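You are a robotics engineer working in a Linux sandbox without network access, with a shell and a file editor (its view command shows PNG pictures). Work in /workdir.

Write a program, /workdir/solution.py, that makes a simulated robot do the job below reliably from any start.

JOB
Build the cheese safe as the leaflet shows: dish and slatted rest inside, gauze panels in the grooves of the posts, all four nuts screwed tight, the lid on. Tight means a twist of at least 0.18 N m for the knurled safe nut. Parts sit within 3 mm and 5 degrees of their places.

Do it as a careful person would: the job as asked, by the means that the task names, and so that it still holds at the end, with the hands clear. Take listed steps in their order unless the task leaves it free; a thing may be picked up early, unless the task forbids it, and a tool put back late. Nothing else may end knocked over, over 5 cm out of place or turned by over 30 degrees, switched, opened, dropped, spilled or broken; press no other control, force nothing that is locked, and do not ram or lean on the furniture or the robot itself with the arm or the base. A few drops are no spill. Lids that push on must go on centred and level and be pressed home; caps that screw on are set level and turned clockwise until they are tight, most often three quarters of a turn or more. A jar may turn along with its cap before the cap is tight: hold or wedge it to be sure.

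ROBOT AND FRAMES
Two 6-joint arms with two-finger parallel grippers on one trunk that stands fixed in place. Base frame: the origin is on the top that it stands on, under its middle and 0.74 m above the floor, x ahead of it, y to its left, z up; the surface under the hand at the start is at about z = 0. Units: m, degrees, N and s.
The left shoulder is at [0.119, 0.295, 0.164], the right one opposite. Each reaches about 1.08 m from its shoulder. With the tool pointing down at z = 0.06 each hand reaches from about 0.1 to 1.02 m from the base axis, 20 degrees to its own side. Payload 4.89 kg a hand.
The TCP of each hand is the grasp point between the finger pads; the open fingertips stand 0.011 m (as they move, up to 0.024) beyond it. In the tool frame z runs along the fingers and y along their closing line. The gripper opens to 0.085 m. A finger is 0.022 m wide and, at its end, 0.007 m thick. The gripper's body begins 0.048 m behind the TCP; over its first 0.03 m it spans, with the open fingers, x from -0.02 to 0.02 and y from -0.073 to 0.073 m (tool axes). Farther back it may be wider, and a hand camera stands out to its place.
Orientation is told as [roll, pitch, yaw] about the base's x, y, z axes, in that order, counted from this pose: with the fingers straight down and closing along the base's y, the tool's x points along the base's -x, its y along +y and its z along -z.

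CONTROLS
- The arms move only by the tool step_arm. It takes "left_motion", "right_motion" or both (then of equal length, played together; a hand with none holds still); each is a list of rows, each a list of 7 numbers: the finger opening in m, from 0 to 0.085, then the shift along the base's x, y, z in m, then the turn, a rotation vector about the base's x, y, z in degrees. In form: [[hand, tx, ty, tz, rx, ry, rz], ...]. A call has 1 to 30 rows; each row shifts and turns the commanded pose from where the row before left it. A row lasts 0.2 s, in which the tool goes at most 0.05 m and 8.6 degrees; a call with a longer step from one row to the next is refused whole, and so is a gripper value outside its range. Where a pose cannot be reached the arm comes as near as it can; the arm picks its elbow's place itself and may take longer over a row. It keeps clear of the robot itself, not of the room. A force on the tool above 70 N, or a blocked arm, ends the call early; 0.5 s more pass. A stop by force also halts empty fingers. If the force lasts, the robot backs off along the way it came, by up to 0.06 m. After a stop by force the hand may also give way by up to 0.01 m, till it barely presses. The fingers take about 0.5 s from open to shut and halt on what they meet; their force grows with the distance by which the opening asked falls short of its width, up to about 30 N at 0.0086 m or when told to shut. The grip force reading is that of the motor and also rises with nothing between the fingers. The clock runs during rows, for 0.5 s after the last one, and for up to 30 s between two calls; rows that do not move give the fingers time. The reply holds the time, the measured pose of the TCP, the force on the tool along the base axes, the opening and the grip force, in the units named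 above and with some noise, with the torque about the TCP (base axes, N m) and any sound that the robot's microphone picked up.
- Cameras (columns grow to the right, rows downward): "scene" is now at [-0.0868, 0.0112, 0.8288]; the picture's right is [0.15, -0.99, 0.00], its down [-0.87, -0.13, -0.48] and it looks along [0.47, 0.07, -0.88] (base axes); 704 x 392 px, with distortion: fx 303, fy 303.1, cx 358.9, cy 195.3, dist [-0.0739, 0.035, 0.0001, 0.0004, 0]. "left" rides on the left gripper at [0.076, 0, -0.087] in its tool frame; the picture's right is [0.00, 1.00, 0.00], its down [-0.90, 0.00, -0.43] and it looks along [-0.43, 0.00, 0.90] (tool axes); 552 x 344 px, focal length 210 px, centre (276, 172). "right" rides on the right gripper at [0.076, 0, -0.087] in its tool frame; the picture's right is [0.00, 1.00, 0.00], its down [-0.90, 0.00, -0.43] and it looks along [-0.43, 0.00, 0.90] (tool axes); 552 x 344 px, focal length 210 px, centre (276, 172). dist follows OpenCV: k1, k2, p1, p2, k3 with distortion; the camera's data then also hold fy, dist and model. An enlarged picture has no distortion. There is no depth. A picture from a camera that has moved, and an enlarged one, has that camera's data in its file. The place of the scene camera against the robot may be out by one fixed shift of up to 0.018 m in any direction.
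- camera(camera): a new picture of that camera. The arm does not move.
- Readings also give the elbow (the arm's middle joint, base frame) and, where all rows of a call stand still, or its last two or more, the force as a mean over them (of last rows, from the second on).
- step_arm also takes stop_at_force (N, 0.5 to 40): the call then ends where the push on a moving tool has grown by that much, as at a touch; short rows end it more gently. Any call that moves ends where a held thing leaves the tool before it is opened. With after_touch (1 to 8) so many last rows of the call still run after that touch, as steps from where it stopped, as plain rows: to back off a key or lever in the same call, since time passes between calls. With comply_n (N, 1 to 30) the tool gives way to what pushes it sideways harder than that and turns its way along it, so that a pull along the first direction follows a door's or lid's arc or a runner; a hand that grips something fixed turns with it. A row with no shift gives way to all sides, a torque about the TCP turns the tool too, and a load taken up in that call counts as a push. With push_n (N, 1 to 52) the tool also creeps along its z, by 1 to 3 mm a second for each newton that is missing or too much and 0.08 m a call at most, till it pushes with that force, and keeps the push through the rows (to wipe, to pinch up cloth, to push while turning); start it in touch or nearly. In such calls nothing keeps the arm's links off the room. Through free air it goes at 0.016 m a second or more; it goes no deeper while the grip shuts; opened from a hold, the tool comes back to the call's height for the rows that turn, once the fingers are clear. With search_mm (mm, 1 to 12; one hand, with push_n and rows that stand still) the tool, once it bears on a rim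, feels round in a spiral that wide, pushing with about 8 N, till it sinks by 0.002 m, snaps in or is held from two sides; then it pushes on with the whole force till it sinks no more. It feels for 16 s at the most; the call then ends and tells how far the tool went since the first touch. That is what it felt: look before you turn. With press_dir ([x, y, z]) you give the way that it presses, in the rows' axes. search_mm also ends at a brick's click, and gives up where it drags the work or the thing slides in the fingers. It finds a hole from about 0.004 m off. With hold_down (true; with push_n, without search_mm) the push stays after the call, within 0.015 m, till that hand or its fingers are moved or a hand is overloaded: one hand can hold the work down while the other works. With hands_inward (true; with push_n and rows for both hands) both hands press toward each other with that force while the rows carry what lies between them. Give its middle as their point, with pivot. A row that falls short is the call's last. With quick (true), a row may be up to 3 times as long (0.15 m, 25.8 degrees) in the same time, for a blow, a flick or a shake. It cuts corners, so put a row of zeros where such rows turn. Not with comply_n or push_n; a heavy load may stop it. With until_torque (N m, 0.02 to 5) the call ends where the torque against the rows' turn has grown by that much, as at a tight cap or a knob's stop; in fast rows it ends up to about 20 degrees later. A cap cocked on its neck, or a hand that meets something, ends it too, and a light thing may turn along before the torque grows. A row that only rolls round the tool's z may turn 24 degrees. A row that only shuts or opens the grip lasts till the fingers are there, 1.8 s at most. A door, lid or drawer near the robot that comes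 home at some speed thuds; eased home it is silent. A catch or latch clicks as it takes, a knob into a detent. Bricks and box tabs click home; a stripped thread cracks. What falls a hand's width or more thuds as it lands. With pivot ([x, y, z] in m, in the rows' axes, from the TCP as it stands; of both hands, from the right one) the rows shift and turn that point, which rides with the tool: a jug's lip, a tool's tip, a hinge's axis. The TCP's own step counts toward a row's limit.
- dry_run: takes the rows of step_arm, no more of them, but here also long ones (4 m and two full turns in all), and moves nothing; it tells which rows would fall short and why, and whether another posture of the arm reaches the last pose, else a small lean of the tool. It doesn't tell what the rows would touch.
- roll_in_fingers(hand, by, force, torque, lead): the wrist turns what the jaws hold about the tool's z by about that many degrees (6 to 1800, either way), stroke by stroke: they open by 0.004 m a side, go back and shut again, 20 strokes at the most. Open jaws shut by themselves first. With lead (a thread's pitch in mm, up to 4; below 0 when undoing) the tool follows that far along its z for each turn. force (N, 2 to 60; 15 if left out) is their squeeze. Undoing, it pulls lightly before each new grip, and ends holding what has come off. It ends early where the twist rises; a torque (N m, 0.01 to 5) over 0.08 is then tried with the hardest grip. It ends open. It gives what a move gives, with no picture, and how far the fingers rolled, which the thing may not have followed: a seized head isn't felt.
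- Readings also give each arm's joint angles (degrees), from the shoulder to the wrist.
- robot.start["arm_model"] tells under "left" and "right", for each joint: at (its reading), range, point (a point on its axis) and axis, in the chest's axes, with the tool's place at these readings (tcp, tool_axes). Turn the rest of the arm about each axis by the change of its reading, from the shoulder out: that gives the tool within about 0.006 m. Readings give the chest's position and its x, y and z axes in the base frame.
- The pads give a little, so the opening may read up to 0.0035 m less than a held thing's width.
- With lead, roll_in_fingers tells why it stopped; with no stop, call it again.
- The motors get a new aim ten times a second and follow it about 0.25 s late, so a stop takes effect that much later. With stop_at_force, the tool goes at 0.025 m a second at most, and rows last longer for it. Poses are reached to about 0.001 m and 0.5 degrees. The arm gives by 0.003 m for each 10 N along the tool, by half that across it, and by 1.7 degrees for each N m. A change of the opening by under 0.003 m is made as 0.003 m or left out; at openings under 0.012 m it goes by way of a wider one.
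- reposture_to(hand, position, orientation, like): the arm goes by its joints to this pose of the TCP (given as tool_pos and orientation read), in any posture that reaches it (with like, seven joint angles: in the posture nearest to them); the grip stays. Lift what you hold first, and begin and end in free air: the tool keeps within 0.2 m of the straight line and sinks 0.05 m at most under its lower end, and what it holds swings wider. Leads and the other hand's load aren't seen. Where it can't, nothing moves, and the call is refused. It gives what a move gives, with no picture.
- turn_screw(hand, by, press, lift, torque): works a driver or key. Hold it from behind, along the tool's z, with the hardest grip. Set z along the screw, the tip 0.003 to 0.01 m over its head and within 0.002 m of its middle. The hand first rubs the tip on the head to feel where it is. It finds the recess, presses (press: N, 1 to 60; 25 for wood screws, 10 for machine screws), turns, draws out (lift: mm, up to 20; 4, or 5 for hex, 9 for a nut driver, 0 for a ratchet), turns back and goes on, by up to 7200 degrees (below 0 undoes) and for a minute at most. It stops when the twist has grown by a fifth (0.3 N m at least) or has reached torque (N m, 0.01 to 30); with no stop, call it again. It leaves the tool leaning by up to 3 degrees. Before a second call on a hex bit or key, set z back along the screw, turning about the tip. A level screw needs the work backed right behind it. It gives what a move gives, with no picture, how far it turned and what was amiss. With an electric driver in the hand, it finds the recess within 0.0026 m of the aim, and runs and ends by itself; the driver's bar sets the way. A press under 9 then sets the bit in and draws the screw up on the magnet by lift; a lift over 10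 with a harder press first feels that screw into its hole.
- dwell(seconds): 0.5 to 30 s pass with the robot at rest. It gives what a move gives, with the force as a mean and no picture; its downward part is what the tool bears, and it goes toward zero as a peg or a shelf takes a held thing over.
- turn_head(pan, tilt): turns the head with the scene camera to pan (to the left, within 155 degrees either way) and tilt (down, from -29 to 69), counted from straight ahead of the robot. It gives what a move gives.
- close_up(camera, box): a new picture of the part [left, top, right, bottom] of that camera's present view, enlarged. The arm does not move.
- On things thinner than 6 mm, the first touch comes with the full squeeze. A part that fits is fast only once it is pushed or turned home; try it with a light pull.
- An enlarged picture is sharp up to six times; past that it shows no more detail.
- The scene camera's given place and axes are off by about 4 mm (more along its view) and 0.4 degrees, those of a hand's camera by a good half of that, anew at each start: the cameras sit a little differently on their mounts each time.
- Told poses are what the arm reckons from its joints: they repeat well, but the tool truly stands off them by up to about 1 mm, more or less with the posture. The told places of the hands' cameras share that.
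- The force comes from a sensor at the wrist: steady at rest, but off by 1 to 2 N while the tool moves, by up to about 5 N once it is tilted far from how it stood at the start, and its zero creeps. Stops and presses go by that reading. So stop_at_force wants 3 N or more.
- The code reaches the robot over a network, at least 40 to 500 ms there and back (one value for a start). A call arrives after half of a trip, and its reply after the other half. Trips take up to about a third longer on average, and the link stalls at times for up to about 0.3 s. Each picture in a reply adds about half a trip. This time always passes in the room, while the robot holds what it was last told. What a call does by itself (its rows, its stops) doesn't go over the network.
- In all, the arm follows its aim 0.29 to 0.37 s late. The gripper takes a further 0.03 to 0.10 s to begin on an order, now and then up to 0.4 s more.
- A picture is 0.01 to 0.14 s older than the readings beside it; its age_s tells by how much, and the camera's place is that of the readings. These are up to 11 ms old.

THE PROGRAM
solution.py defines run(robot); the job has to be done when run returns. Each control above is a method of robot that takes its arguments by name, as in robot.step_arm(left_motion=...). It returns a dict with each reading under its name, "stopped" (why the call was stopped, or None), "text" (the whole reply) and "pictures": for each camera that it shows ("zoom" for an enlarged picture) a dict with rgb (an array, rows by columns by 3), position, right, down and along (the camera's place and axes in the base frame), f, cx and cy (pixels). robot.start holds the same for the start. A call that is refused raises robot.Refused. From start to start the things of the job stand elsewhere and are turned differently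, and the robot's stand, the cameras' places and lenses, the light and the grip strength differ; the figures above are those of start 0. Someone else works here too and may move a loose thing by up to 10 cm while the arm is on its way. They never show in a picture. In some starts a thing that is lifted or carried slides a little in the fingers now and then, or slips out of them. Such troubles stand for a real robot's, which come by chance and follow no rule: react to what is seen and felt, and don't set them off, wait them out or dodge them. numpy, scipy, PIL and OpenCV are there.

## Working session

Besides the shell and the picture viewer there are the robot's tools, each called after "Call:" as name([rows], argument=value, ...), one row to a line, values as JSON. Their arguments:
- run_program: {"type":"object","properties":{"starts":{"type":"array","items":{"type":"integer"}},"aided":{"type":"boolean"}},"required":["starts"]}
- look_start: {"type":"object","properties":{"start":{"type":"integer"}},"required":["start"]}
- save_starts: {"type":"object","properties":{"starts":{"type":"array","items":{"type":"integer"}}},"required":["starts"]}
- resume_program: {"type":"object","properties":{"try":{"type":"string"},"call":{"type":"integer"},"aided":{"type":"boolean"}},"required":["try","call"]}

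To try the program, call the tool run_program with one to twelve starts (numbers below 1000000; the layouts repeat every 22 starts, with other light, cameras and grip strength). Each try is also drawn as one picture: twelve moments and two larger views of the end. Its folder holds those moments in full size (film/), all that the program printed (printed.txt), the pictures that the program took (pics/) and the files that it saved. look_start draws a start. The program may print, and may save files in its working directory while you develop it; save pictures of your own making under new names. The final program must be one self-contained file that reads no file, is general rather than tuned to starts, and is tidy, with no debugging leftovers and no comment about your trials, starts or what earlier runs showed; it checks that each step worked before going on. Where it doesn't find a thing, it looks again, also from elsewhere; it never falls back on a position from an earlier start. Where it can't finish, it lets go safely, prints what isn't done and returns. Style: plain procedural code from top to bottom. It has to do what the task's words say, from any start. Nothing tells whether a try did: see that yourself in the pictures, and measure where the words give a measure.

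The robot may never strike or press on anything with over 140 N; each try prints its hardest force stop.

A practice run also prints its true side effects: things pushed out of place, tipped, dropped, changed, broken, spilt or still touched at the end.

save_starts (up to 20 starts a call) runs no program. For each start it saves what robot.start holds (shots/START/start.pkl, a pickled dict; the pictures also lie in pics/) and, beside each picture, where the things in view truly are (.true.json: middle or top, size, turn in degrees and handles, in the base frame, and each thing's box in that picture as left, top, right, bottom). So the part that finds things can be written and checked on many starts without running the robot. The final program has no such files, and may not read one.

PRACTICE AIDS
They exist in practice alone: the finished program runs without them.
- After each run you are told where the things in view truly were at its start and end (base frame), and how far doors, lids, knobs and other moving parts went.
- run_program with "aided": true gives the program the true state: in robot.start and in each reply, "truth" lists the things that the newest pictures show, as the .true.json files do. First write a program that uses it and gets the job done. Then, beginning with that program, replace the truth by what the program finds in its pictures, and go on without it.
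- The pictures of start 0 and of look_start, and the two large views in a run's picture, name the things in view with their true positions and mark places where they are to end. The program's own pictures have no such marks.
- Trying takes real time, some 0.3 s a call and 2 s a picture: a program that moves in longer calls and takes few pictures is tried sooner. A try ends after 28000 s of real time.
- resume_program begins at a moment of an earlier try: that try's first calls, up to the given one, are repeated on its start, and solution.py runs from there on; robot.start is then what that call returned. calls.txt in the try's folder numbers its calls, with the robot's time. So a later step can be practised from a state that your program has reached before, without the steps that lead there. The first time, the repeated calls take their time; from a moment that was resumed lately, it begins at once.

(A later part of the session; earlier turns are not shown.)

View /workdir/runs/040_start268/film.png

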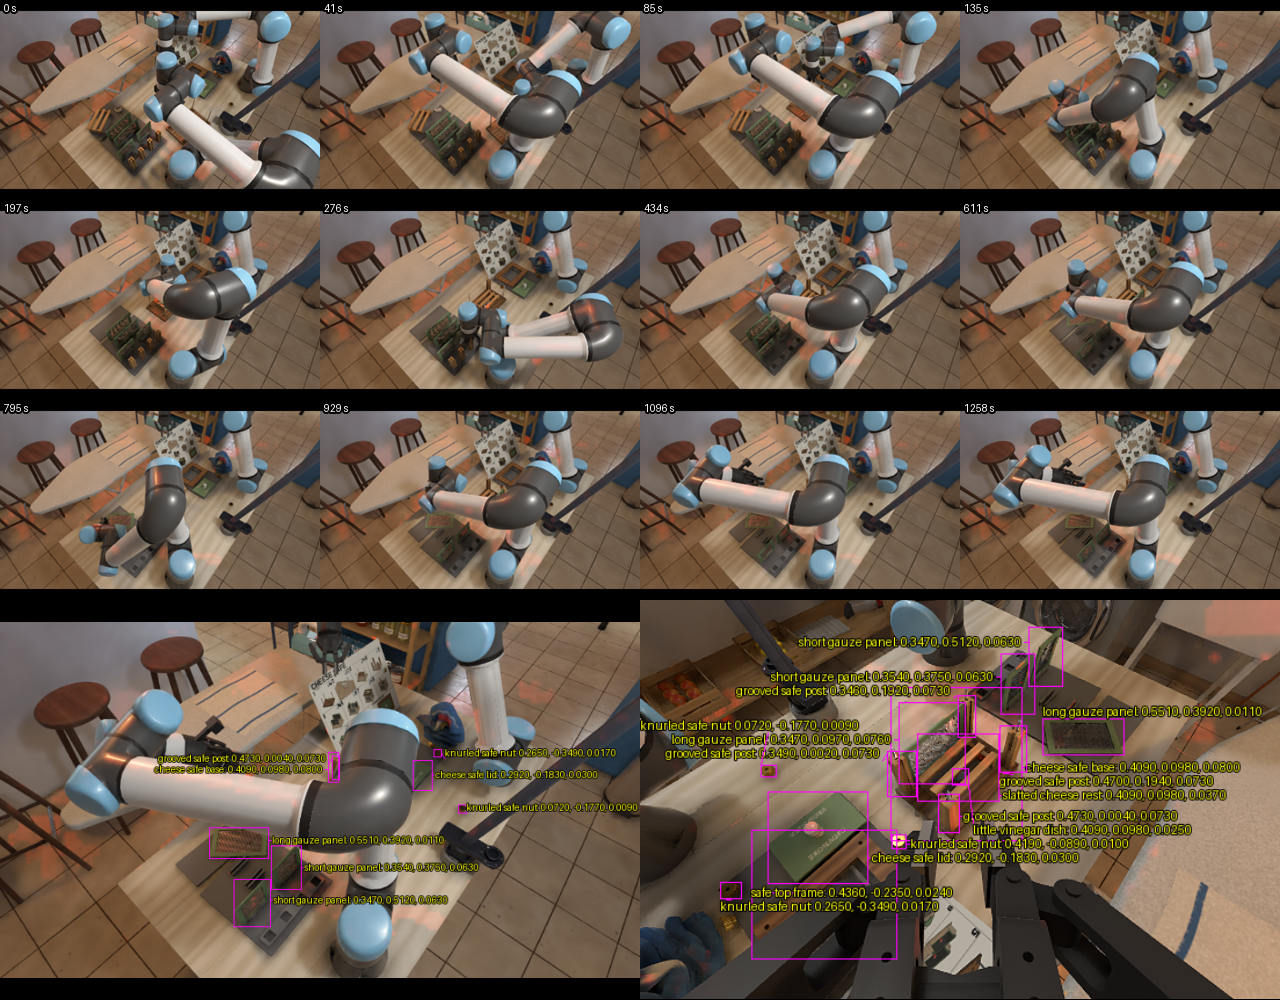

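```bash
cd /workdir && ls && wc -l src/*.py
```

```text
__pycache__
build.sh
core.py
core0.py
dev.py
ed.py
exp
fake.py
lg.sh
lib0.py
mont.py
nuts_tab.py
pics
reach_nuts.py
runs
shots
sm.sh
solution.py
src
src_018
src_022
src_026
src_030
src_035
src_038
src_039hook
src_039pre
src_040
start0
t1.py
t10.py
t11.py
t12.py
t13.py
t14.py
t15.py
t16.py
t17.py
t18.py
t19.py
t2.py
t20.py
t21.py
t22.py
t23.py
t24.py
t25.py
t26.py
t27.py
t28.py
t29.py
t3.py
t30.py
t31.py
t32.py
t33.py
t34.py
t35.py
t36.py
t37.py
t38.py
t39.py
t4.py
t40.py
t41.py
t42.py
t43.py
t5.py
t6.py
t7.py
t8.py
t9.py
t_col.py
tab.py
tb.py
v
why.py
   110 src/a_head.py
   180 src/b_shapes.py
   367 src/c_arm.py
   456 src/d_see.py
   282 src/e_find.py
   474 src/f_hand.py
   241 src/g_steps.py
    31 src/z_run.py
  2141 total
run 038: full batch 254-265 dev build, started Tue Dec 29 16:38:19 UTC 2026
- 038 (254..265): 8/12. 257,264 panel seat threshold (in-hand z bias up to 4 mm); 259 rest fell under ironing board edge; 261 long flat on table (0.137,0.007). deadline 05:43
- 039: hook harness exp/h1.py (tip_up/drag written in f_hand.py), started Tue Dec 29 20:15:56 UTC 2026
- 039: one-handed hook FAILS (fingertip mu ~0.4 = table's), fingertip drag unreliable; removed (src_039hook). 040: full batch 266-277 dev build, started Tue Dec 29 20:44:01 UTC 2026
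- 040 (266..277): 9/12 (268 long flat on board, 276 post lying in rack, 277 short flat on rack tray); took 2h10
```

```bash
cd /workdir && cat src/f_hand.py
```

```text
# ---------------------------------------------------------------- choosing a grasp

ANY_WAY, STEEPEST, SCOOP_OPENING = range(0, 360, 20), 72, 0.03
LEANS = [0] + [sign * lean for lean in (15, 28, 40, 52, 65, 80, 95, 110, 125, 140, 155, 170) for sign in (-1, 1)]

# For each kind: points between the pads, the usual one first, how far the fingertips go beyond them, the part's width
# there, the opening for the approach, and the hand's possible turns about the part.
GRIPS = {
    "dish": ([(0, 0, 0.0145)], 0.006, 0.042, 0.058, ANY_WAY),
    "rest": ([(0, 0, 0.040)], 0.007, 0.018, 0.026, (0, 180)),
    "post": ([(0, 0, z) for z in (0.102, 0.08, 0.058)], 0.010, 0.024, 0.040, (0, 90, 180, 270)),
    "long": ([(x, 0, 0.101) for x in (0, 0.05, -0.05)] + [(x, 0, z) for x in (0.076, -0.076) for z in (0.097, 0.055)],
             0.009, 0.006, 0.022, (0, 180)),
    "short": ([(x, 0, 0.101) for x in (0, 0.022, -0.022)] + [(x, 0, z) for x in (0.043, -0.043) for z in (0.097, 0.055)],
              0.009, 0.006, 0.022, (0, 180)),
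    "frame": ([(0, 0.0625, 0.006), (0, -0.0625, 0.006)], 0.008, 0.035, 0.043, (0, 180)),
    "lid": ([(0, 0, 0.036)], 0.010, 0.026, 0.044, (0, 90, 180, 270)),
    "nut": ([(0, 0, 0.0105)], 0.0075, 0.0265, 0.038, ANY_WAY),
}


def grasp_pose(kind, point, yaw, lean, back=0.0, aside=0.0):
    """The tool's pose in the part's axes."""
    _, beyond, width, _, _ = GRIPS[kind]
    R = pointing(yaw, lean)
    beyond -= back + 0.008 * min(abs(np.sin(np.radians(lean))), 0.6)
    return pose(turn(yaw * Z) @ point - (tip_reach(width) - beyond) * R[:, 2] + aside * R[:, 0], R)


def slim_hold(kind, grasp):
    """The cost of a grasp whose pads cover little of a round part's flank."""
    _, _, middle, _, _, half, _ = SHAPES[kind]["solids"][0]
    flank = apply(inverse(grasp), np.linspace(middle - half, middle + half, 24)[:, None] * Z)
    covered = (np.abs(flank[:, 0]) < 0.009) & (flank[:, 2] < tip_reach(GRIPS[kind][2]) - 0.0005)
    return 300 * max(0.009 - 2 * half * covered.mean(), 0)


def backed_off(T, by):
    """A tool pose farther up, in a direction that keeps the fingers on either side of what is between them."""
    return shifted(T, by * unit(Z - T[2, 1] * T[:3, 1]))


def awkwardness(hand, T):
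    """The cost of a tool pose: nothing for fingers down with the last joint in its middle, without end when out of reach."""
    lean = angle_between(T[:3, 2], -Z)
    p = lean < STEEPEST and posture(hand, T)
    return lean / 50 + abs(p["roll"]) / 400 if p and abs(p["roll"]) < ROLL_LIMIT - 8 else np.inf


def cramp(hand, T, width, rise, ignore):
    """The cost of little room round the hand at a pose and on its way up from there; without end where it would touch."""
    room = clearance(hand, [T], width, ignore, load=False) + 0.01
    if room > 0.0105:
        room = min(room, clearance(hand, [backed_off(T, h) for h in (0.02, rise / 2, rise)], width, ignore, load=False) + 0.004)
    return max(0.02 - room, 0) * 60 if room > 0.0105 else np.inf


def best_place(hand, kind, grasp, places, rise):
    """Of a part's possible places, the number of the one that the hand reaches best with this grasp, and its cost."""
    best = (np.inf, None)
    for cost, k in sorted((awkwardness(hand, place @ grasp), k) for k, place in enumerate(places)):
        if cost < best[0]:
            best = min(best, (cost + cramp(hand, places[k] @ grasp, GRIPS[kind][2] + 0.009, rise, []), k), key=lambda b: b[0])
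    return best


def whim():
    """A chance cost that grows with each miss, so that a grasp which has failed is not tried for ever."""
    return now["missed"] * now["chance"].random()


def can_reach(hand, T):
    """Whether the hand has a clear way to a grasp."""
    way = route(hand, backed_off(T, 0.04))
    return way is not None and is_taken(hand, way + [backed_off(T, -0.002)])


def plan_grasp(hand, name, places, rise):
    """The best grasp with which the hand can both take the part where it is and set it in one of these places, or None."""
    kind = things[name]["kind"]
    points, _, _, wide, yaws = GRIPS[kind]
    parts = [things[name]["pose"]] + ([things[name]["pose"] @ OVERTURNS[kind]] if kind in OVERTURNS else [])
    body, queue = placed(SHAPES[kind]["solids"], np.eye(4)), []
    ways_up = {tuple(np.round(place[2, :3], 1)): place[:3, :3] for place in places}.values()
    shifts = list(itertools.product((0, 0.0025, 0.005), (0, -0.003, 0.003, -0.006, 0.006) if kind in ROUND else (0,)))
    for part, point, yaw, lean in itertools.product(parts, points, yaws, LEANS):
        grasp = grasp_pose(kind, point, yaw, lean)
        blind = kind == "long" and lean > -15
        unusual = np.linalg.norm(np.abs(point) - np.abs(points[0]))
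        cost = awkwardness(hand, part @ grasp) + lean / 500 + 1.5 * blind + 40 * unusual + whim()
        to_set = min(angle_between(up @ grasp[:3, 2], -Z) for up in ways_up)
        for back, aside in shifts if cost < np.inf and to_set < STEEPEST else ():
            grasp = grasp_pose(kind, point, yaw, lean, back, aside)
            to_take = cost + 150 * back + 50 * abs(aside) + (slim_hold(kind, grasp) if kind in ROUND else 0)
            heapq.heappush(queue, (to_take + to_set / 50, len(queue), to_take, grasp, part))
    while queue and queue[0][0] < np.inf:
        cost, number, to_take, grasp, part = heapq.heappop(queue)
        if to_take is None:
            log("plan", name, "cost %.2f" % cost, show(grasp @ pose(R=DOWN)))
            if can_reach(hand, part @ grasp):
                things[name]["pose"] = part
                return grasp
        elif solid_gap(moved(grasp, hand_spheres(wide)), body) > 0.0005:
            cost = to_take + cramp(hand, part @ grasp, wide, 0.06, [name])
            if cost < np.inf:
                heapq.heappush(queue, (cost + best_place(hand, kind, grasp, places, rise)[0], number, None, grasp, part))
    return None


def plan_scoop(hand, name):
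    """The best way to get a finger under a fallen panel's edge, or None.

    It is the grasp, the tool's poses beside and under the edge, all in the part's axes, and the shift that tips the panel up.
    """
    part, half = things[name]["pose"], SHAPES[things[name]["kind"]]["solids"][0, 3:6]
    up, options = np.copysign(Y, part[2, 1]), []
    for inward, share, pitch, roll, depth in itertools.product((Z, -Z, X, -X), (0, 0.3, -0.3, 0.6, -0.6), (35, 45, 55), (1, -1), (0.014, 0.009, 0.006)):
        along, ahead = np.cross(up, inward), part[:3, :3] @ inward
        edge, angle = (Z + share * along - inward) * half, pitch + np.degrees(np.arcsin(ahead[2]))
        grasp = pose(edge + (depth - tip_reach(2 * half[1])) * inward, np.c_[roll * along, roll * up, inward])
        under = pose(edge - up * half + 0.0015 * inward, turn(angle * along)) @ shifted(grasp, SCOOP_OPENING / 2 * up - edge)
        beside = shifted(under, -(depth * np.cos(np.radians(angle)) + 0.005) * inward)
        lift = 2 * abs(inward @ half) * (ahead - (part @ under)[:3, 2]) + 0.012 * unit(ahead * (1, 1, 0)) - 0.004 * Z
        cost = awkwardness(hand, part @ under) + angle / 25 - 100 * depth + abs(share) + 12 * abs(inward[0]) * half[0] + whim()
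        if 10 < angle < 60 and abs(part[2, :3] @ along) < 0.25 and abs(part[2, 1]) > 0.85 and cost < np.inf:
            options.append((cost, len(options), grasp, beside, under, lift))
    for cost, _, grasp, beside, under, lift in sorted(options):
        way = [shifted(part @ under, t * lift) for t in (0, 0.5, 1)]
        if clearance(hand, way, ignore=[name]) > 0.0005 and cramp(hand, part @ beside, None, 0.06, [name]) < np.inf and can_reach(hand, part @ beside):
            log("scoop plan", name, "cost %.2f" % cost, show(grasp), "under", show(part @ under @ pose(R=DOWN)), "lift", np.round(lift, 3))
            return grasp, beside, under, lift
    return None


# ---------------------------------------------------------------- taking and setting down

def side_view(hand, name):
    """The idle hand's picture of a held part, set right by where that camera sees the safe. None when it does not see it."""
    safe = things["safe"]["pose"]
    seen, share = fits("safe", safe, [picture(OTHER[hand], bounds("safe", safe, 0.008))], (0.002,) * 3 + (0.15,) * 3, ["safe"])
    if share < 0.8 * GOOD:
        return None
    pic = picture(OTHER[hand], bounds(things[name]["kind"], things[name]["pose"], 0.015))
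    pic["told"] = safe @ inverse(seen) @ pic["told"]
    log("side view", show(inverse(safe) @ seen), "%.2f" % share)
    return pic


def measure_held(hand):
    """Finds how the part sits between the fingers, over the safe: about as before, or, where it has slid, anew."""
    held = now["held"][hand]
    name = held["name"]
    kind, before = things[name]["kind"], things[name]["pose"]
    pics = [pic for pic in (picture(hand, bounds(kind, before, 0.008)), side_view(hand, name)) if pic]
    T, sag, spin = tool(hand), 1.2 if kind in ("frame", "lid") else 0.4, 1.5 if kind == "lid" else 0.3
    options = {"axes": T[:3, :3], "about": apply(T, (0, 0, 0.012))}
    part, share = fits(kind, before, pics, (0.001, 0.0005, 0.001, sag, sag, spin), [name], **options)
    slid, slid_share = fits(kind, before, pics, (0.003, 0.0005, 0.004, sag, 4.0, spin), [name], **options)
    log("held", name, show(inverse(T) @ part @ inverse(held["pose"])), "%.2f" % share, "wide", show(inverse(T) @ slid @ inverse(held["pose"])), "%.2f" % slid_share, "SLID" * int(slid_share > share + 0.03))
    if slid_share > share + (0.03 if len(pics) > 1 else 0.1):
        part, share = slid, slid_share
    if share > 0.8 * GOOD:
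        held["pose"], things[name]["pose"] = inverse(T) @ part, part
    keep_pics(name, pics)  # dev


def reach_for(hand, name, grasp):
    """Brings the open fingers to a pose at a part, after a last look from just above it."""
    first = things[name]["pose"]
    travel(hand, backed_off(first @ grasp, 0.04))
    seen = measure(hand, name, 0.003)
    if seen and apart(first, things[name]["pose"])[0] > 0.0015:
        send(hand, line(tool(hand), backed_off(things[name]["pose"] @ grasp, 0.04)))
        seen = measure(hand, name, 0.0015)
    if not seen:
        raise Missed("the %s is not where it was" % name)
    goal = things[name]["pose"] @ grasp
    send(hand, line(tool(hand), backed_off(goal, 0.036)), still=1)
    if not creep(hand, goal, 0.003, 5.0):
        send(hand, [backed_off(tool(hand), 0.0012)])
    log("at grasp", name, show(inverse(goal) @ tool(hand)), state(hand))
    if apart(tool(hand), goal)[0] > 0.0045:
        send(hand, line(tool(hand), backed_off(goal, 0.04), 0.01))
        raise Missed("the fingers did not get round the %s" % name)


def take_up(hand, name, grasp):
    """Shuts the fingers on the part that lies between them and lifts it."""
    _, _, width, wide, _ = GRIPS[things[name]["kind"]]
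    set_grip(hand, 0.0)
    log("closed", state(hand))
    if abs(opening(hand) + 0.0008 - width) > 0.0028:
        set_grip(hand, wide)
        send(hand, line(tool(hand), backed_off(tool(hand), 0.04), 0.01))
        raise Missed("the fingers did not get hold of the %s" % name)
    between = inverse(tool(hand)) @ things[name]["pose"]
    between[1, 3] -= apply(between, grasp[:3, 3])[1]
    now["held"][hand] = {"name": name, "pose": between, "width": width, "misses": 0}
    things[name]["from"] = things[name]["pose"]
    lift_clear(hand)


def scoop(hand, name):
    """Slips a finger under the edge of a fallen panel, tips the panel up and takes it. Returns False where there is no way."""
    set_grip(hand, SCOOP_OPENING)
    plan = plan_scoop(hand, name)
    if plan is None:
        return False
    grasp, beside, under, lift = plan
    reach_for(hand, name, beside)
    under = shifted(tool(hand), things[name]["pose"][:3, :3] @ (under - beside)[:3, 3])
    send(hand, line(tool(hand), under, 0.003, ease=False) + line(under, shifted(under, lift), 0.005), still=1, stop_at_force=6.0)
    log("scooped", state(hand))
    things[name]["pose"] = tool(hand) @ inverse(grasp)
    take_up(hand, name, grasp)
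    return True


def let_go(hand, rise=0.04):
    """Opens the fingers a little and draws them off upward."""
    del things[now["held"][hand]["name"]]["from"]
    now["held"][hand] = None
    set_grip(hand, opening(hand) + 0.009)
    send(hand, line(tool(hand), backed_off(tool(hand), rise), 0.012))


def spare_places(name, landings):
    """Poses in which a part can rest on the free ground between the robot and the safe."""
    kind, places = things[name]["kind"], []
    others = solids_of([other for other in things if other not in (name, "table")])
    for x, y, yaw, R in itertools.product((0.24, 0.18), (0, -0.1, 0.1), range(0, 360, 45), landings):
        T = pose(R=turn(yaw * Z) @ R)
        corners = bounds(kind, T, 0)
        T = shifted(T, (x, y + site()[1], -corners[:, 2].min()) - corners.mean(0) * (1, 1, 0))
        if solid_gap(moved(T, part_spheres(kind)), others) > 0.02:
            places.append(T)
    return places


def landings_of(kind):
    """The ways up in which a part may be set down, the best first: upright, on its side, upside down."""
    return [LANDINGS[:1], LANDINGS[4:] if kind in PANELS else LANDINGS[2:]] + [LANDINGS[1:2]] * (kind not in OVERTURNS)


def put_down(hand, wanted=()):
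    """Sets the held part down: at a wanted pose, or where it came from or on free ground, upright if it can, or else right below."""
    held = now["held"][hand]
    spare = [place for landings in landings_of(things[held["name"]]["kind"]) for place in spare_places(held["name"], landings)]
    spare.sort(key=lambda place: awkwardness(hand, place @ inverse(held["pose"])) + 2 * (tilt_of(place) > 5))
    home = [things[held["name"]]["from"]] if tilt_of(things[held["name"]]["from"]) < 5 else []
    for place in [*wanted, *(spare + home if things[held["name"]]["kind"] in ("post", *PANELS) else home + spare), None]:
        if place is None:
            creep(hand, raised(tool(hand), -tool(hand)[2, 3]), 0.004, 4.0)
            break
        goal = place @ inverse(held["pose"])
        way = clearance(hand, [raised(goal, 0.03)]) > 0 and (route(hand, raised(goal, 0.03)) or detour(hand, raised(goal, 0.03)))
        if way and is_taken(hand, way):
            travel(hand, raised(goal, 0.03), way)
            creep(hand, raised(goal, -0.004), 0.003, 4.0)
            break
    let_go(hand)


# ---------------------------------------------------------------- setting a part into the safe

def aim(hand, place, height):
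    """The tool pose that has the held part at this height over its place in the safe."""
    return raised(things["safe"]["pose"] @ place, height) @ inverse(now["held"][hand]["pose"])


def miss(hand, place):
    """Where the held part stands against its place, in the place's axes."""
    return inverse(things["safe"]["pose"] @ place) @ things[now["held"][hand]["name"]]["pose"]


def line_up(hand, place, height):
    """Holds the part over its place, measuring both the safe and the part."""
    travel(hand, aim(hand, place, height + 0.012))
    if measure(hand, "safe", 0.002) is None:
        raise Trouble("the safe is not where it was")
    measure_held(hand)
    send(hand, line(tool(hand), aim(hand, place, height)))
    measure(hand, "safe", 0.001)
    measure_held(hand)
    log("lined up", show(miss(hand, place)), "safe", show(things["safe"]["pose"]))


def sink(hand, place, height):
    """Lowers the held part through free air or along its guides, going on past a light rub."""
    for limit in (8.0, 10.0, 12.0):
        if creep(hand, aim(hand, place, height), 0.005, limit) or miss(hand, place)[2, 3] < height + 0.003:
            return True
    return False


def wiggle(hand, place, radius):
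    """Presses lightly and feels round in a spiral."""
    pressed, turns = aim(hand, place, miss(hand, place)[2, 3] - 0.0022), np.arange(28) * np.pi / 5
    send(hand, [shifted(pressed, radius * min(a / 8, 1) * np.array([np.cos(a), np.sin(a), 0])) for a in turns] + [pressed], still=1)


def enter(hand, place, entry):
    """Lowers the held part past the height where it meets a rim; where it lands on the rim, it feels round for the way in."""
    below = max(entry - 0.007, -0.002)
    for radius in (0.0018, 0.0024, 0.003, 0.004, None):
        through = creep(hand, aim(hand, place, below), 0.0015)
        log("entry %.0f radius" % (entry * 1e3), radius, through, show(miss(hand, place)), state(hand))
        if through or miss(hand, place)[2, 3] < entry - min(0.0032, 0.55 * entry):
            return True
        if radius is None:
            return False
        if radius > 0.002:
            send(hand, [aim(hand, place, entry + 0.004)])
            measure_held(hand)
            creep(hand, aim(hand, place, below), 0.0015)
        wiggle(hand, place, radius)


def green_tip(pic, stile):
    """How far the lower corner of a panel's green end shows off its thought place, along and across the panel."""
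    cell = 0.0001
    xs, ys = np.arange(-0.01, 0.006, cell), np.arange(-0.009, 0.009, cell)
    uv = project(pic, apply(stile, np.dstack([*np.meshgrid(xs, ys, indexing="ij"), np.zeros((len(xs), len(ys)))])))
    red, shown = sample(tints(pic)[..., 1], uv), in_frame(uv, 1)
    paint, wood = np.percentile(red[shown], (10, 85)) if shown.mean() > 0.3 else (0, 0)
    _, labels = cv2.connectedComponents(np.uint8((red < (paint + wood) / 2) & shown))
    green = (labels == labels[10, len(ys) // 2]) & (labels > 0)
    tip = np.count_nonzero(green.sum(1) * cell > 0.004)
    near_tip = green[tip - 9:tip - 3]
    if wood - paint < 0.2 or not 10 < tip < len(xs) - 3 or near_tip.sum(1).max() * cell > 0.0085:
        return np.zeros(3)
    across = ys[near_tip.nonzero()[1]].mean()
    is_end = shown[tip + 2, len(ys) // 2] and apply(inverse(stile), camera_of(pic)[:3, 3])[0] > xs[tip] + 0.002
    return np.array([(xs[tip] + 0.0005) * is_end, across, 0])


def sight_corner(hand, place, corner, entry):
    """Corrects where the held panel is thought to be, from one close picture of its corner and of the post under it."""
    held, safe = now["held"][hand], things["safe"]["pose"]
    end, mouth = np.sign(corner[0]), apply(place, corner + np.sign(corner[0]) * 0.0075 * X + entry * Z)
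    stile = things[held["name"]]["pose"] @ pose(corner, yaw=90 - 90 * end)
    pic = picture(hand, apply(safe, mouth + 0.02 * np.array(list(itertools.product((-1, 1), (-1, 1), (0, 1))))))
    post, share = fit("safe", safe, [pic], (0.001, 0.001, 0.0002, 0.01, 0.01, 0.01), ignore=["safe"],
                      keep=lambda points: (np.abs(points - mouth) < (0.014, 0.014, 0.002)).all(1))
    error = stile[:3, :3] @ green_tip(pic, stile) - (post - safe)[:3, 3] * (share > GOOD)
    log("corner", np.round(1e3 * stile[:3, :3] @ green_tip(pic, stile) @ (safe @ place)[:3, :3], 1), "post", np.round(1e3 * (post - safe)[:3, 3] @ (safe @ place)[:3, :3], 1), "%.2f" % share, "end", end)
    keep_pics("stuck", [pic])  # dev
    things[held["name"]]["pose"] = shifted(things[held["name"]]["pose"], error * (1, 1, 0))
    held["pose"] = inverse(tool(hand)) @ things[held["name"]]["pose"]


def enter_grooves(hand, place, entry):
    """Sets a panel's one corner in its groove, draws that post outward with it, and swings the other corner down.

    Each corner feels from side to side as it goes; after a miss, the second one tries to one side.
    """
    held = now["held"][hand]
    end = np.sign(apply(inverse(held["pose"]), CAMERA[:3, 3])[0])
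    corner = end * SHAPES[things[held["name"]]["kind"]]["solids"][0, 3] * X
    tilt = np.degrees(0.0035 / abs(corner[0]))

    def held_at(inset, depth, slope, near=0.0, far=0.0):
        R = turn(np.degrees((near - far) / (2 * corner[0])) * Z) @ turn(end * slope * Y)
        part = pose(corner + (-end * inset, near, entry - depth), R) @ pose(-corner)
        return things["safe"]["pose"] @ place @ part @ inverse(held["pose"])

    send(hand, line(tool(hand), held_at(0.002, -0.004, tilt), 0.005))
    sight_corner(hand, place, corner, entry)
    sways = np.sin(np.arange(1, 25) * np.pi / 4)
    first = [held_at(0.002, depth, tilt, 0.0017 * sway) for depth, sway in zip(np.linspace(-0.002, 0.0045, 24), sways)]
    over = [held_at(inset, 0.005, tilt) for inset in (0.001, 0, -0.001, -0.0017)]
    if not send(hand, first + over, still=0, stop_at_force=8.0):
        log("first corner False", show(miss(hand, place)), state(hand))
        return False
    aside = (0, 0.0015, -0.0015, 0.0028, -0.0028, 0)[held["misses"]]
    held["misses"] += 1
    second = [held_at(-0.0017, 0.005 + 0.001 * t, tilt * (1 - t), 0, aside + 0.002 * sway) for t, sway in zip(np.linspace(0.05, 0.85, 24), sways)]
    down = [held_at(-0.0008, 0.007, 0), held_at(0, 0.008, 0)]
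    ok = send(hand, second + down, still=1, stop_at_force=8.0)
    log("swung", ok, show(miss(hand, place)), state(hand))
    ok = ok and creep(hand, aim(hand, place, entry - 0.02), 0.002, 5.0)
    log("in grooves", ok, show(miss(hand, place)), state(hand))
    return ok


def lower(hand, place, entries):
    """Lowers the held part into its place, slowly at the heights where it enters something."""
    is_panel = things[now["held"][hand]["name"]]["kind"] in PANELS
    for entry in entries:
        if is_panel and not enter_grooves(hand, place, entry):
            return False
        if not is_panel and not (sink(hand, place, entry + 0.003) and enter(hand, place, entry)):
            return False
    home = np.clip(0.35 * entries[-1], 0.003, 0.007)
    if miss(hand, place)[2, 3] > home + 0.003 and not sink(hand, place, home + 0.001):
        return False
    for limit in (4.0, 8.0):
        creep(hand, aim(hand, place, -0.006), limit=limit)
        log("seated", show(miss(hand, place)), state(hand))
        if miss(hand, place)[2, 3] < home:
            return True
        wiggle(hand, place, 0.0015)
    return False


def sits_in(hand, name, place):
    """Whether a picture, from here or from elsewhere, shows the part within a small distance of its place."""
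    kind, pics = things[name]["kind"], []
    lean, spin = 0.25 if kind in ("post", *PANELS) else 1.0, 0.001 if kind in ROUND else 1.0
    for _ in range(3):
        measure(hand, "safe", 0.0015)
        there = things["safe"]["pose"] @ place
        pics.append(picture(hand, bounds(kind, there, 0.008)))
        T, share = fits(kind, there, pics[-1:], (0.001, 0.001, 0.002, lean, lean, spin), [name], axes=there[:3, :3])
        log("placed", name, show(inverse(there) @ T), "%.2f" % share)
        if share > GOOD and np.linalg.norm(middle_of(kind, T) - middle_of(kind, there)) < 0.003 and apart(T, there)[1] < 5:
            things[name]["pose"] = T
            return True
        if len(pics) == 3 or not look_at(hand, middle_of(kind, there), 0.14 + 1.3 * size_of(kind), pics, [name, "safe"]):
            return False


def spin_down(hand, angle):
    """Runs a loose nut down its rod in long strokes of the wrist, ending early where it turns stiffly."""
    wide = now["grip"][hand]
    while angle > 100:
        first, axis = posture(hand, tool(hand))["roll"], tool(hand)[:3, 2]
        forth = [[0.016, 0, 0, 0, 0, 0, 0], [0.016, 0, 0, -0.001, 0, 0, 0]] + [[0.016, 0, 0, 0, *(STROKE / 13 * axis).tolist()]] * 13
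        stopped = take_in(now["robot"].step_arm(**{hand + "_motion": forth}, until_torque=0.12))["stopped"]
        turned = first - posture(hand, tool(hand))["roll"]
        log("stroke", "%.0f" % turned, stopped, state(hand))
        angle -= max(turned, 100)
        if stopped and "left the tool" not in stopped:
            return
        if angle > 100:
            back = [[wide, 0, 0, 0, 0, 0, 0], [wide, 0, 0, 0.001, 0, 0, 0]] + [[wide, 0, 0, 0, *(-turned / 13 * axis).tolist()]] * 13
            take_in(now["robot"].step_arm(**{hand + "_motion": back}))


def round_nut(hand, seat, roll):
    """Brings the open fingers down round the nut on a rod, with the arm's last joint at this angle."""
    set_grip(hand, 0.036)
    grasps = [grasp_pose("nut", (0, 0, 0.0105), yaw, 0, 0.004) for yaw in range(0, 360, 4)]
    grasp = min(grasps, key=lambda grasp: abs(posture(hand, things["safe"]["pose"] @ seat @ grasp)["roll"] - roll))
    travel(hand, raised(things["safe"]["pose"] @ seat @ grasp, 0.03))
    if not measure(hand, "safe", 0.002):
        raise Trouble("the safe is not where it was")
    goal = things["safe"]["pose"] @ seat @ grasp
    send(hand, line(tool(hand), raised(goal, 0.022)), still=0)
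    creep(hand, goal, 0.004, 6.0)
    log("at nut", show(inverse(goal) @ tool(hand)), state(hand))


def screw_tight(hand, name, place):
    """Turns a nut that sits on its rod down onto the frame, until it is tight there. Returns its place."""
    seat = raised(place, -NUT_REST)
    round_nut(hand, seat, STROKE / 2)
    spin_down(hand, 6 * STROKE)
    for torque in TWISTS:
        reply = take_in(now["robot"].roll_in_fingers(hand=hand, by=720, force=25, torque=torque, lead=1000 * PITCH))
        log("rolled", reply.get("fingers rolled"), reply["stopped"], state(hand), reply.get("sound") or "")
        set_grip(hand, 0.04)
        send(hand, line(tool(hand), raised(tool(hand), 0.025), 0.015), still=1)
        if "torque asked for" in (reply["stopped"] or "") and sits_in(hand, name, seat):
            return seat
        round_nut(hand, seat, 0)
    raise Trouble("the %s did not get tight" % name)


def build_in(name, place):
    """Makes a part that sits in its place a piece of the safe's shape."""
    now["built"][name] = (things.pop(name)["kind"], place)
    SHAPES["safe"] = merged([("base", np.eye(4)), *now["built"].values()])
```

```bash
cd /workdir && cat src/g_steps.py src/z_run.py
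```

```text
# ---------------------------------------------------------------- getting ready

def note_rack(rack):
    note("rack", "stand", rack)
    for k, (kind, T) in enumerate(RACK):
        note("%s %d" % (kind, k), kind, rack @ T)


def look_round():
    """Finds the base and both trays, and notes what the arms must keep off."""
    for hand in HANDS:
        straighten(hand)
        send(hand, line(tool(hand), raised(tool(hand), 0.39 - tool(hand)[2, 3])), still=0)
    pic = survey("right", ("safe", "frame", "lid"), (0.08, 0.5, -0.45, 0.25))
    tray = things["frame"]["pose"][:3, 3] * (1, 1, 0) - 0.056 * X
    note("tray", "tray", pose(tray))
    note("leaflet", "leaflet", pose(tray + (0.16, -0.075, 0)))
    note("furniture", "beyond", pose(tray + (0.335, 0.335, 0)))
    note_cloth(pic)
    for k, place in enumerate(brass_spots(pic, area_round(tray, 0.33))):
        note("nut %d" % k, "nut", pose(place * (1, 1, 0)))
    pic = survey("left", ("rack",), (0.15, 0.55, 0.15, 0.6))
    note_rack(things["rack"]["pose"])
    for name in ("rest", "dish"):
        spot("left", name, pic, area_round(things["rack"]["pose"][:3, 3] + 0.1 * X, 0.35))


def sliding_way(grasp, goal):
    """The clearest way along which the right hand can slide the base to the goal, and how much room it has."""
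    start, best = things["safe"]["pose"], (-1.0, None)
    now["held"]["right"] = {"name": "safe", "pose": inverse(grasp), "width": 0.043}
    for share, turned in ((0.5, 0.5), (0.7, 0.0), (0.25, 0.0), (0.25, 1.0), (0.0, 0.0)):
        place = start[:3, 3] + (goal - start)[:3, 3] * (share, 1, 0)
        between = pose(place, turn(turned * wrap(yaw_of(goal) - yaw_of(start)) * Z) @ start[:3, :3])
        way = line(start @ grasp, between @ grasp, 0.012, 4.0) + line(between @ grasp, goal @ grasp, 0.012, 4.0)
        rooms = np.minimum([clearance("right", [T], 0.044, ["table"]) for T in [start @ grasp] + way], 0.015)
        best = max(best, (rooms.min() - min(rooms[0], 0) + 0.1 * rooms.mean(), way), key=lambda b: b[0])
    now["held"]["right"] = None
    return best


def draw_base_out():
    """Slides the base to the site."""
    for _ in range(4):
        base = things["safe"]["pose"]
        goal = pose(site() + base[2, 3] * Z, yaw=90 + 180 * np.round((yaw_of(base) - 90) / 180))
        if apart(base, goal)[0] < 0.03 and apart(base, goal)[1] < 15:
            return
        options = []
        for side in (1, -1):
            for yaw in (90, -90):
                grasp = pose((side * 0.0412, 0, 0.038), pointing(yaw))
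                if cramp("right", base @ grasp, 0.044, 0.15, ["safe"]) < 0.5:
                    options.append((sliding_way(grasp, goal)[0] - abs(posture("right", base @ grasp)["roll"]) / 1e5, grasp))
        room, grasp = max(options, key=lambda option: option[0], default=(-1, None))
        log("drag room", room)
        if room < -0.004:
            raise Trouble("there is no room to slide the base out")
        set_grip("right", 0.047)
        travel("right", raised(base @ grasp, 0.15))
        if measure("right", "safe", 0.002):
            base = things["safe"]["pose"]
            send("right", line(tool("right"), raised(base @ grasp, 0.14)), still=0)
            if creep("right", raised(base @ grasp, 0.01), 0.005, 6.0):
                creep("right", raised(base @ grasp, -0.0005))
                log("in slot", show(inverse(base) @ tool("right")), state("right"))
                if tool("right")[2, 3] < base[2, 3] + 0.04:
                    set_grip("right", 0.0)
                    grasp = inverse(base) @ tool("right")
                    if opening("right") > 0.038:
                        send("right", sliding_way(grasp, goal)[1] or [], stop_at_force=25.0)
                        things["safe"]["pose"] = tool("right") @ inverse(grasp)
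                    set_grip("right", 0.046)
            send("right", line(tool("right"), raised(tool("right"), 0.19 - tool("right")[2, 3]), 0.02))
        if not measure("right", "safe", 0.003):
            locate("safe", "safe", things["safe"]["pose"][:3, 3])
    raise Trouble("the base could not be slid out")


def prepare(hand, names):
    """Calibrates a hand's camera, and corrects the poses of the things that it has found before."""
    work_with(hand)
    try:
        calibrate(hand)
    except Trouble as trouble:
        log("TROUBLE", trouble)
        locate("safe", "safe", things["safe"]["pose"][:3, 3])
        calibrate(hand)
    for name in names:
        if name in things:
            pics = [now["first seen"].pop(name)]
            things[name]["pose"], _ = fit(name, things[name]["pose"], pics, (0.004,) * 3 + (0.3,) * 3, ignore=list(things))
            log("refit", name, show(things[name]["pose"]), "%.2f" % _)


def get_ready():
    look_round()
    prepare("right", ("frame", "lid"))
    draw_base_out()
    prepare("left", ("rack", "rest"))
    note_rack(things["rack"]["pose"])
    now["first seen"].clear()  # dev


# ---------------------------------------------------------------- the steps of the leaflet

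# For each kind, in the leaflet's order: the hand that sets it in, its places in the safe, its turns that are all
# the same there, and the heights over its place at which it enters something.
STEPS = {
    "dish": ("left", [pose(SEAT * Z)], ANY_WAY, [0.005]),
    "rest": ("left", [pose(SEAT * Z)], (0, 180), [0.005]),
    "post": ("left", [pose((x, y, SEAT), yaw=yaw) for (x, y), yaw in zip(CORNERS, (180, 270, 0, 90))], (0,), [0.144, 0.121, 0.005]),
    "long": ("left", [pose((0, y, PANEL_SEAT)) for y in (-0.062, 0.062)], (0, 180), [0.11]),
    "short": ("left", [pose((x, 0, PANEL_SEAT), yaw=90) for x in (-0.095, 0.095)], (0, 180), [0.11]),
    "frame": ("right", [pose(0.131 * Z)], (0, 180), [0.028, 0.004]),
    "nut": ("right", [pose((x, y, 0.143 + NUT_REST)) for x, y in CORNERS], ANY_WAY, [0.016 - NUT_REST]),
    "lid": ("right", [pose(0.135 * Z)], (0, 180), [0.008]),
}


def free_places(kind):
    _, places, turns, _ = STEPS[kind]
    return [place @ pose(yaw=yaw) for place in places for yaw in turns
            if all(other != kind or apart(place, taken)[0] > 0.01 for other, taken in now["built"].values())]


def take_for(name, places, rise):
    """Takes a part with a hand that can bring it to one of these places. Returns that hand and the place's number."""
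    kind = things[name]["kind"]
    for hand in (STEPS[kind][0], OTHER[STEPS[kind][0]]):
        work_with(hand)
        set_grip(hand, GRIPS[kind][3])
        grasp = plan_grasp(hand, name, places, rise) if places else None
        if grasp is not None:
            reach_for(hand, name, grasp)
            take_up(hand, name, grasp)
            return hand, best_place(hand, kind, grasp, places, rise)[1]
    return None, None


def restack(name):
    """Sets a part that cannot go straight into the safe down anew on free ground, as near upright as the hand can turn it."""
    kind = things[name]["kind"]
    for landings in landings_of(kind):
        places = spare_places(name, landings)
        hand, number = take_for(name, places, 0.04)
        if hand:
            return put_down(hand, [places[number]] + sorted(places, key=lambda place: apart(place, places[number])[1]))
    for hand in HANDS if kind in PANELS else ():
        work_with(hand)
        if scoop(hand, name):
            return put_down(hand)
    if not things.pop("cloth", None):
        raise Stuck("no hand can take the %s" % name)


def set_in(name):
    """Takes a part from where it lies and sets it into a free place of the safe. Returns that place, or None."""
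    kind = things[name]["kind"]
    places, entries = free_places(kind), STEPS[kind][3]
    hand, number = take_for(name, [things["safe"]["pose"] @ place for place in places], entries[0] + 0.03)
    if hand is None:
        return restack(name)
    place = places[number]
    for _ in range(6 if kind in PANELS else 3):
        line_up(hand, place, entries[0] + 0.014)
        checkpoint(name + " lined up", place=place)
        if lower(hand, place, entries):
            if kind == "lid":
                creep(hand, aim(hand, place, -0.008), 0.001, 12.0)
            let_go(hand)
            return place if sits_in(hand, name, place) else None
        creep(hand, aim(hand, place, entries[0] + 0.02), 0.005, 20.0)
    raise Trouble("the %s did not go in" % name)


def regain(name):
    """After a mishap: frees the hand and finds the safe again. Returns the part's place if it has ended up in one."""
    hand = now["working"]
    if now["held"][hand]:
        lift_clear(hand)
        put_down(hand)
    set_grip(hand, 0.04)
    lift_clear(hand)
    if not (look_at(hand, middle_of("safe", things["safe"]["pose"]), 0.3, ignore=["safe", name]) and measure(hand, "safe", 0.004)):
        locate("safe", "safe", things["safe"]["pose"][:3, 3])
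    last = inverse(things["safe"]["pose"]) @ things[name]["pose"]
    place = min(free_places(things[name]["kind"]), key=lambda place: np.dot(apart(place, last), (1, 1e-4)))
    return place if np.hypot(*(place - last)[:2, 3]) < 0.015 and sits_in(now["working"], name, place) else None


def find_again(name):
    """Looks for a part anew: if it has not been carried far, first where it last rested."""
    kind, last = things[name]["kind"], things[name]["pose"]
    note(name, kind, things[name].get("from", last))
    if np.hypot(*(things[name]["pose"] - last)[:2, 3]) > 0.04 or not confirm(now["working"], name):
        locate(name, kind, middle_of(kind, last))


def next_part(kind, passed=()):
    """The name of the next loose part of a kind, with its pose known."""
    hand = STEPS[kind][0]
    work_with(hand)
    for name in sorted((name for name in things if things[name]["kind"] == kind), key=lambda name: things[name]["pose"][:2, 3] @ (-0.3, 1)):
        if name in things and name not in passed and (kind not in ROUND or confirm(hand, name)):
            return name
    if passed:
        return None
    name = "%s %d" % (kind, 10 + len(now["built"]))
    locate(name, kind, things["rack"]["pose"][:3, 3] + 0.23 * X if hand == "left" else things["tray"]["pose"][:3, 3] - 0.2 * X)
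    return name


def install(kind):
    """Sets one part of a kind into the safe, starting anew from wherever it is when something goes wrong."""
    now.update(leeway=0.0, missed=0, deadline=now["reply"]["clock"] + PATIENCE)
    name, passed = next_part(kind), []
    while in_time():
        try:
            place = set_in(name)
        except Stuck:
            log("STUCK", name, show(things[name]["pose"]))
            checkpoint("stuck " + name)
            passed.append(name)
            name = next_part(kind, passed)
            if name is None:
                if not give_leeway():
                    raise
                name, passed = passed[0], []
            continue
        except Trouble as trouble:
            log("TROUBLE", trouble)
            checkpoint("trouble " + name)
            now["missed"] += isinstance(trouble, Missed)
            place = regain(name)
        if place is not None:
            build_in(name, screw_tight(now["working"], name, place) if kind == "nut" else place)
            checkpoint(name + " done")
            return
        find_again(name)
    raise Trouble("the %s could not be set in" % name)


def finish():
    """Puts back what is still held and takes both hands clear."""
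    for hand in sorted(HANDS, key=lambda hand: hand != now["working"]):
        try:
            if now["held"][hand]:
                lift_clear(hand)
                put_down(hand)
            if "rack" in things:
                park(hand)
        except (Trouble, now["robot"].Refused) as trouble:
            print("The %s hand could not be cleared: %s." % (hand, trouble))


def run(robot):
    robot = Counting(robot)  # dev
    begin(robot)
    to_do = [kind for kind, (_, places, _, _) in STEPS.items() for _ in places]
    try:
        get_ready()
        checkpoint("ready")
        while to_do:
            install(to_do[0])
            to_do.pop(0)
        print("The cheese safe is built.")
    except (Trouble, robot.Refused) as trouble:
        log(traceback.format_exc())
        checkpoint("failed")
        print("Stopped because %s. Not yet in place: %s." % (trouble, ", ".join(to_do)))
    finish()
```

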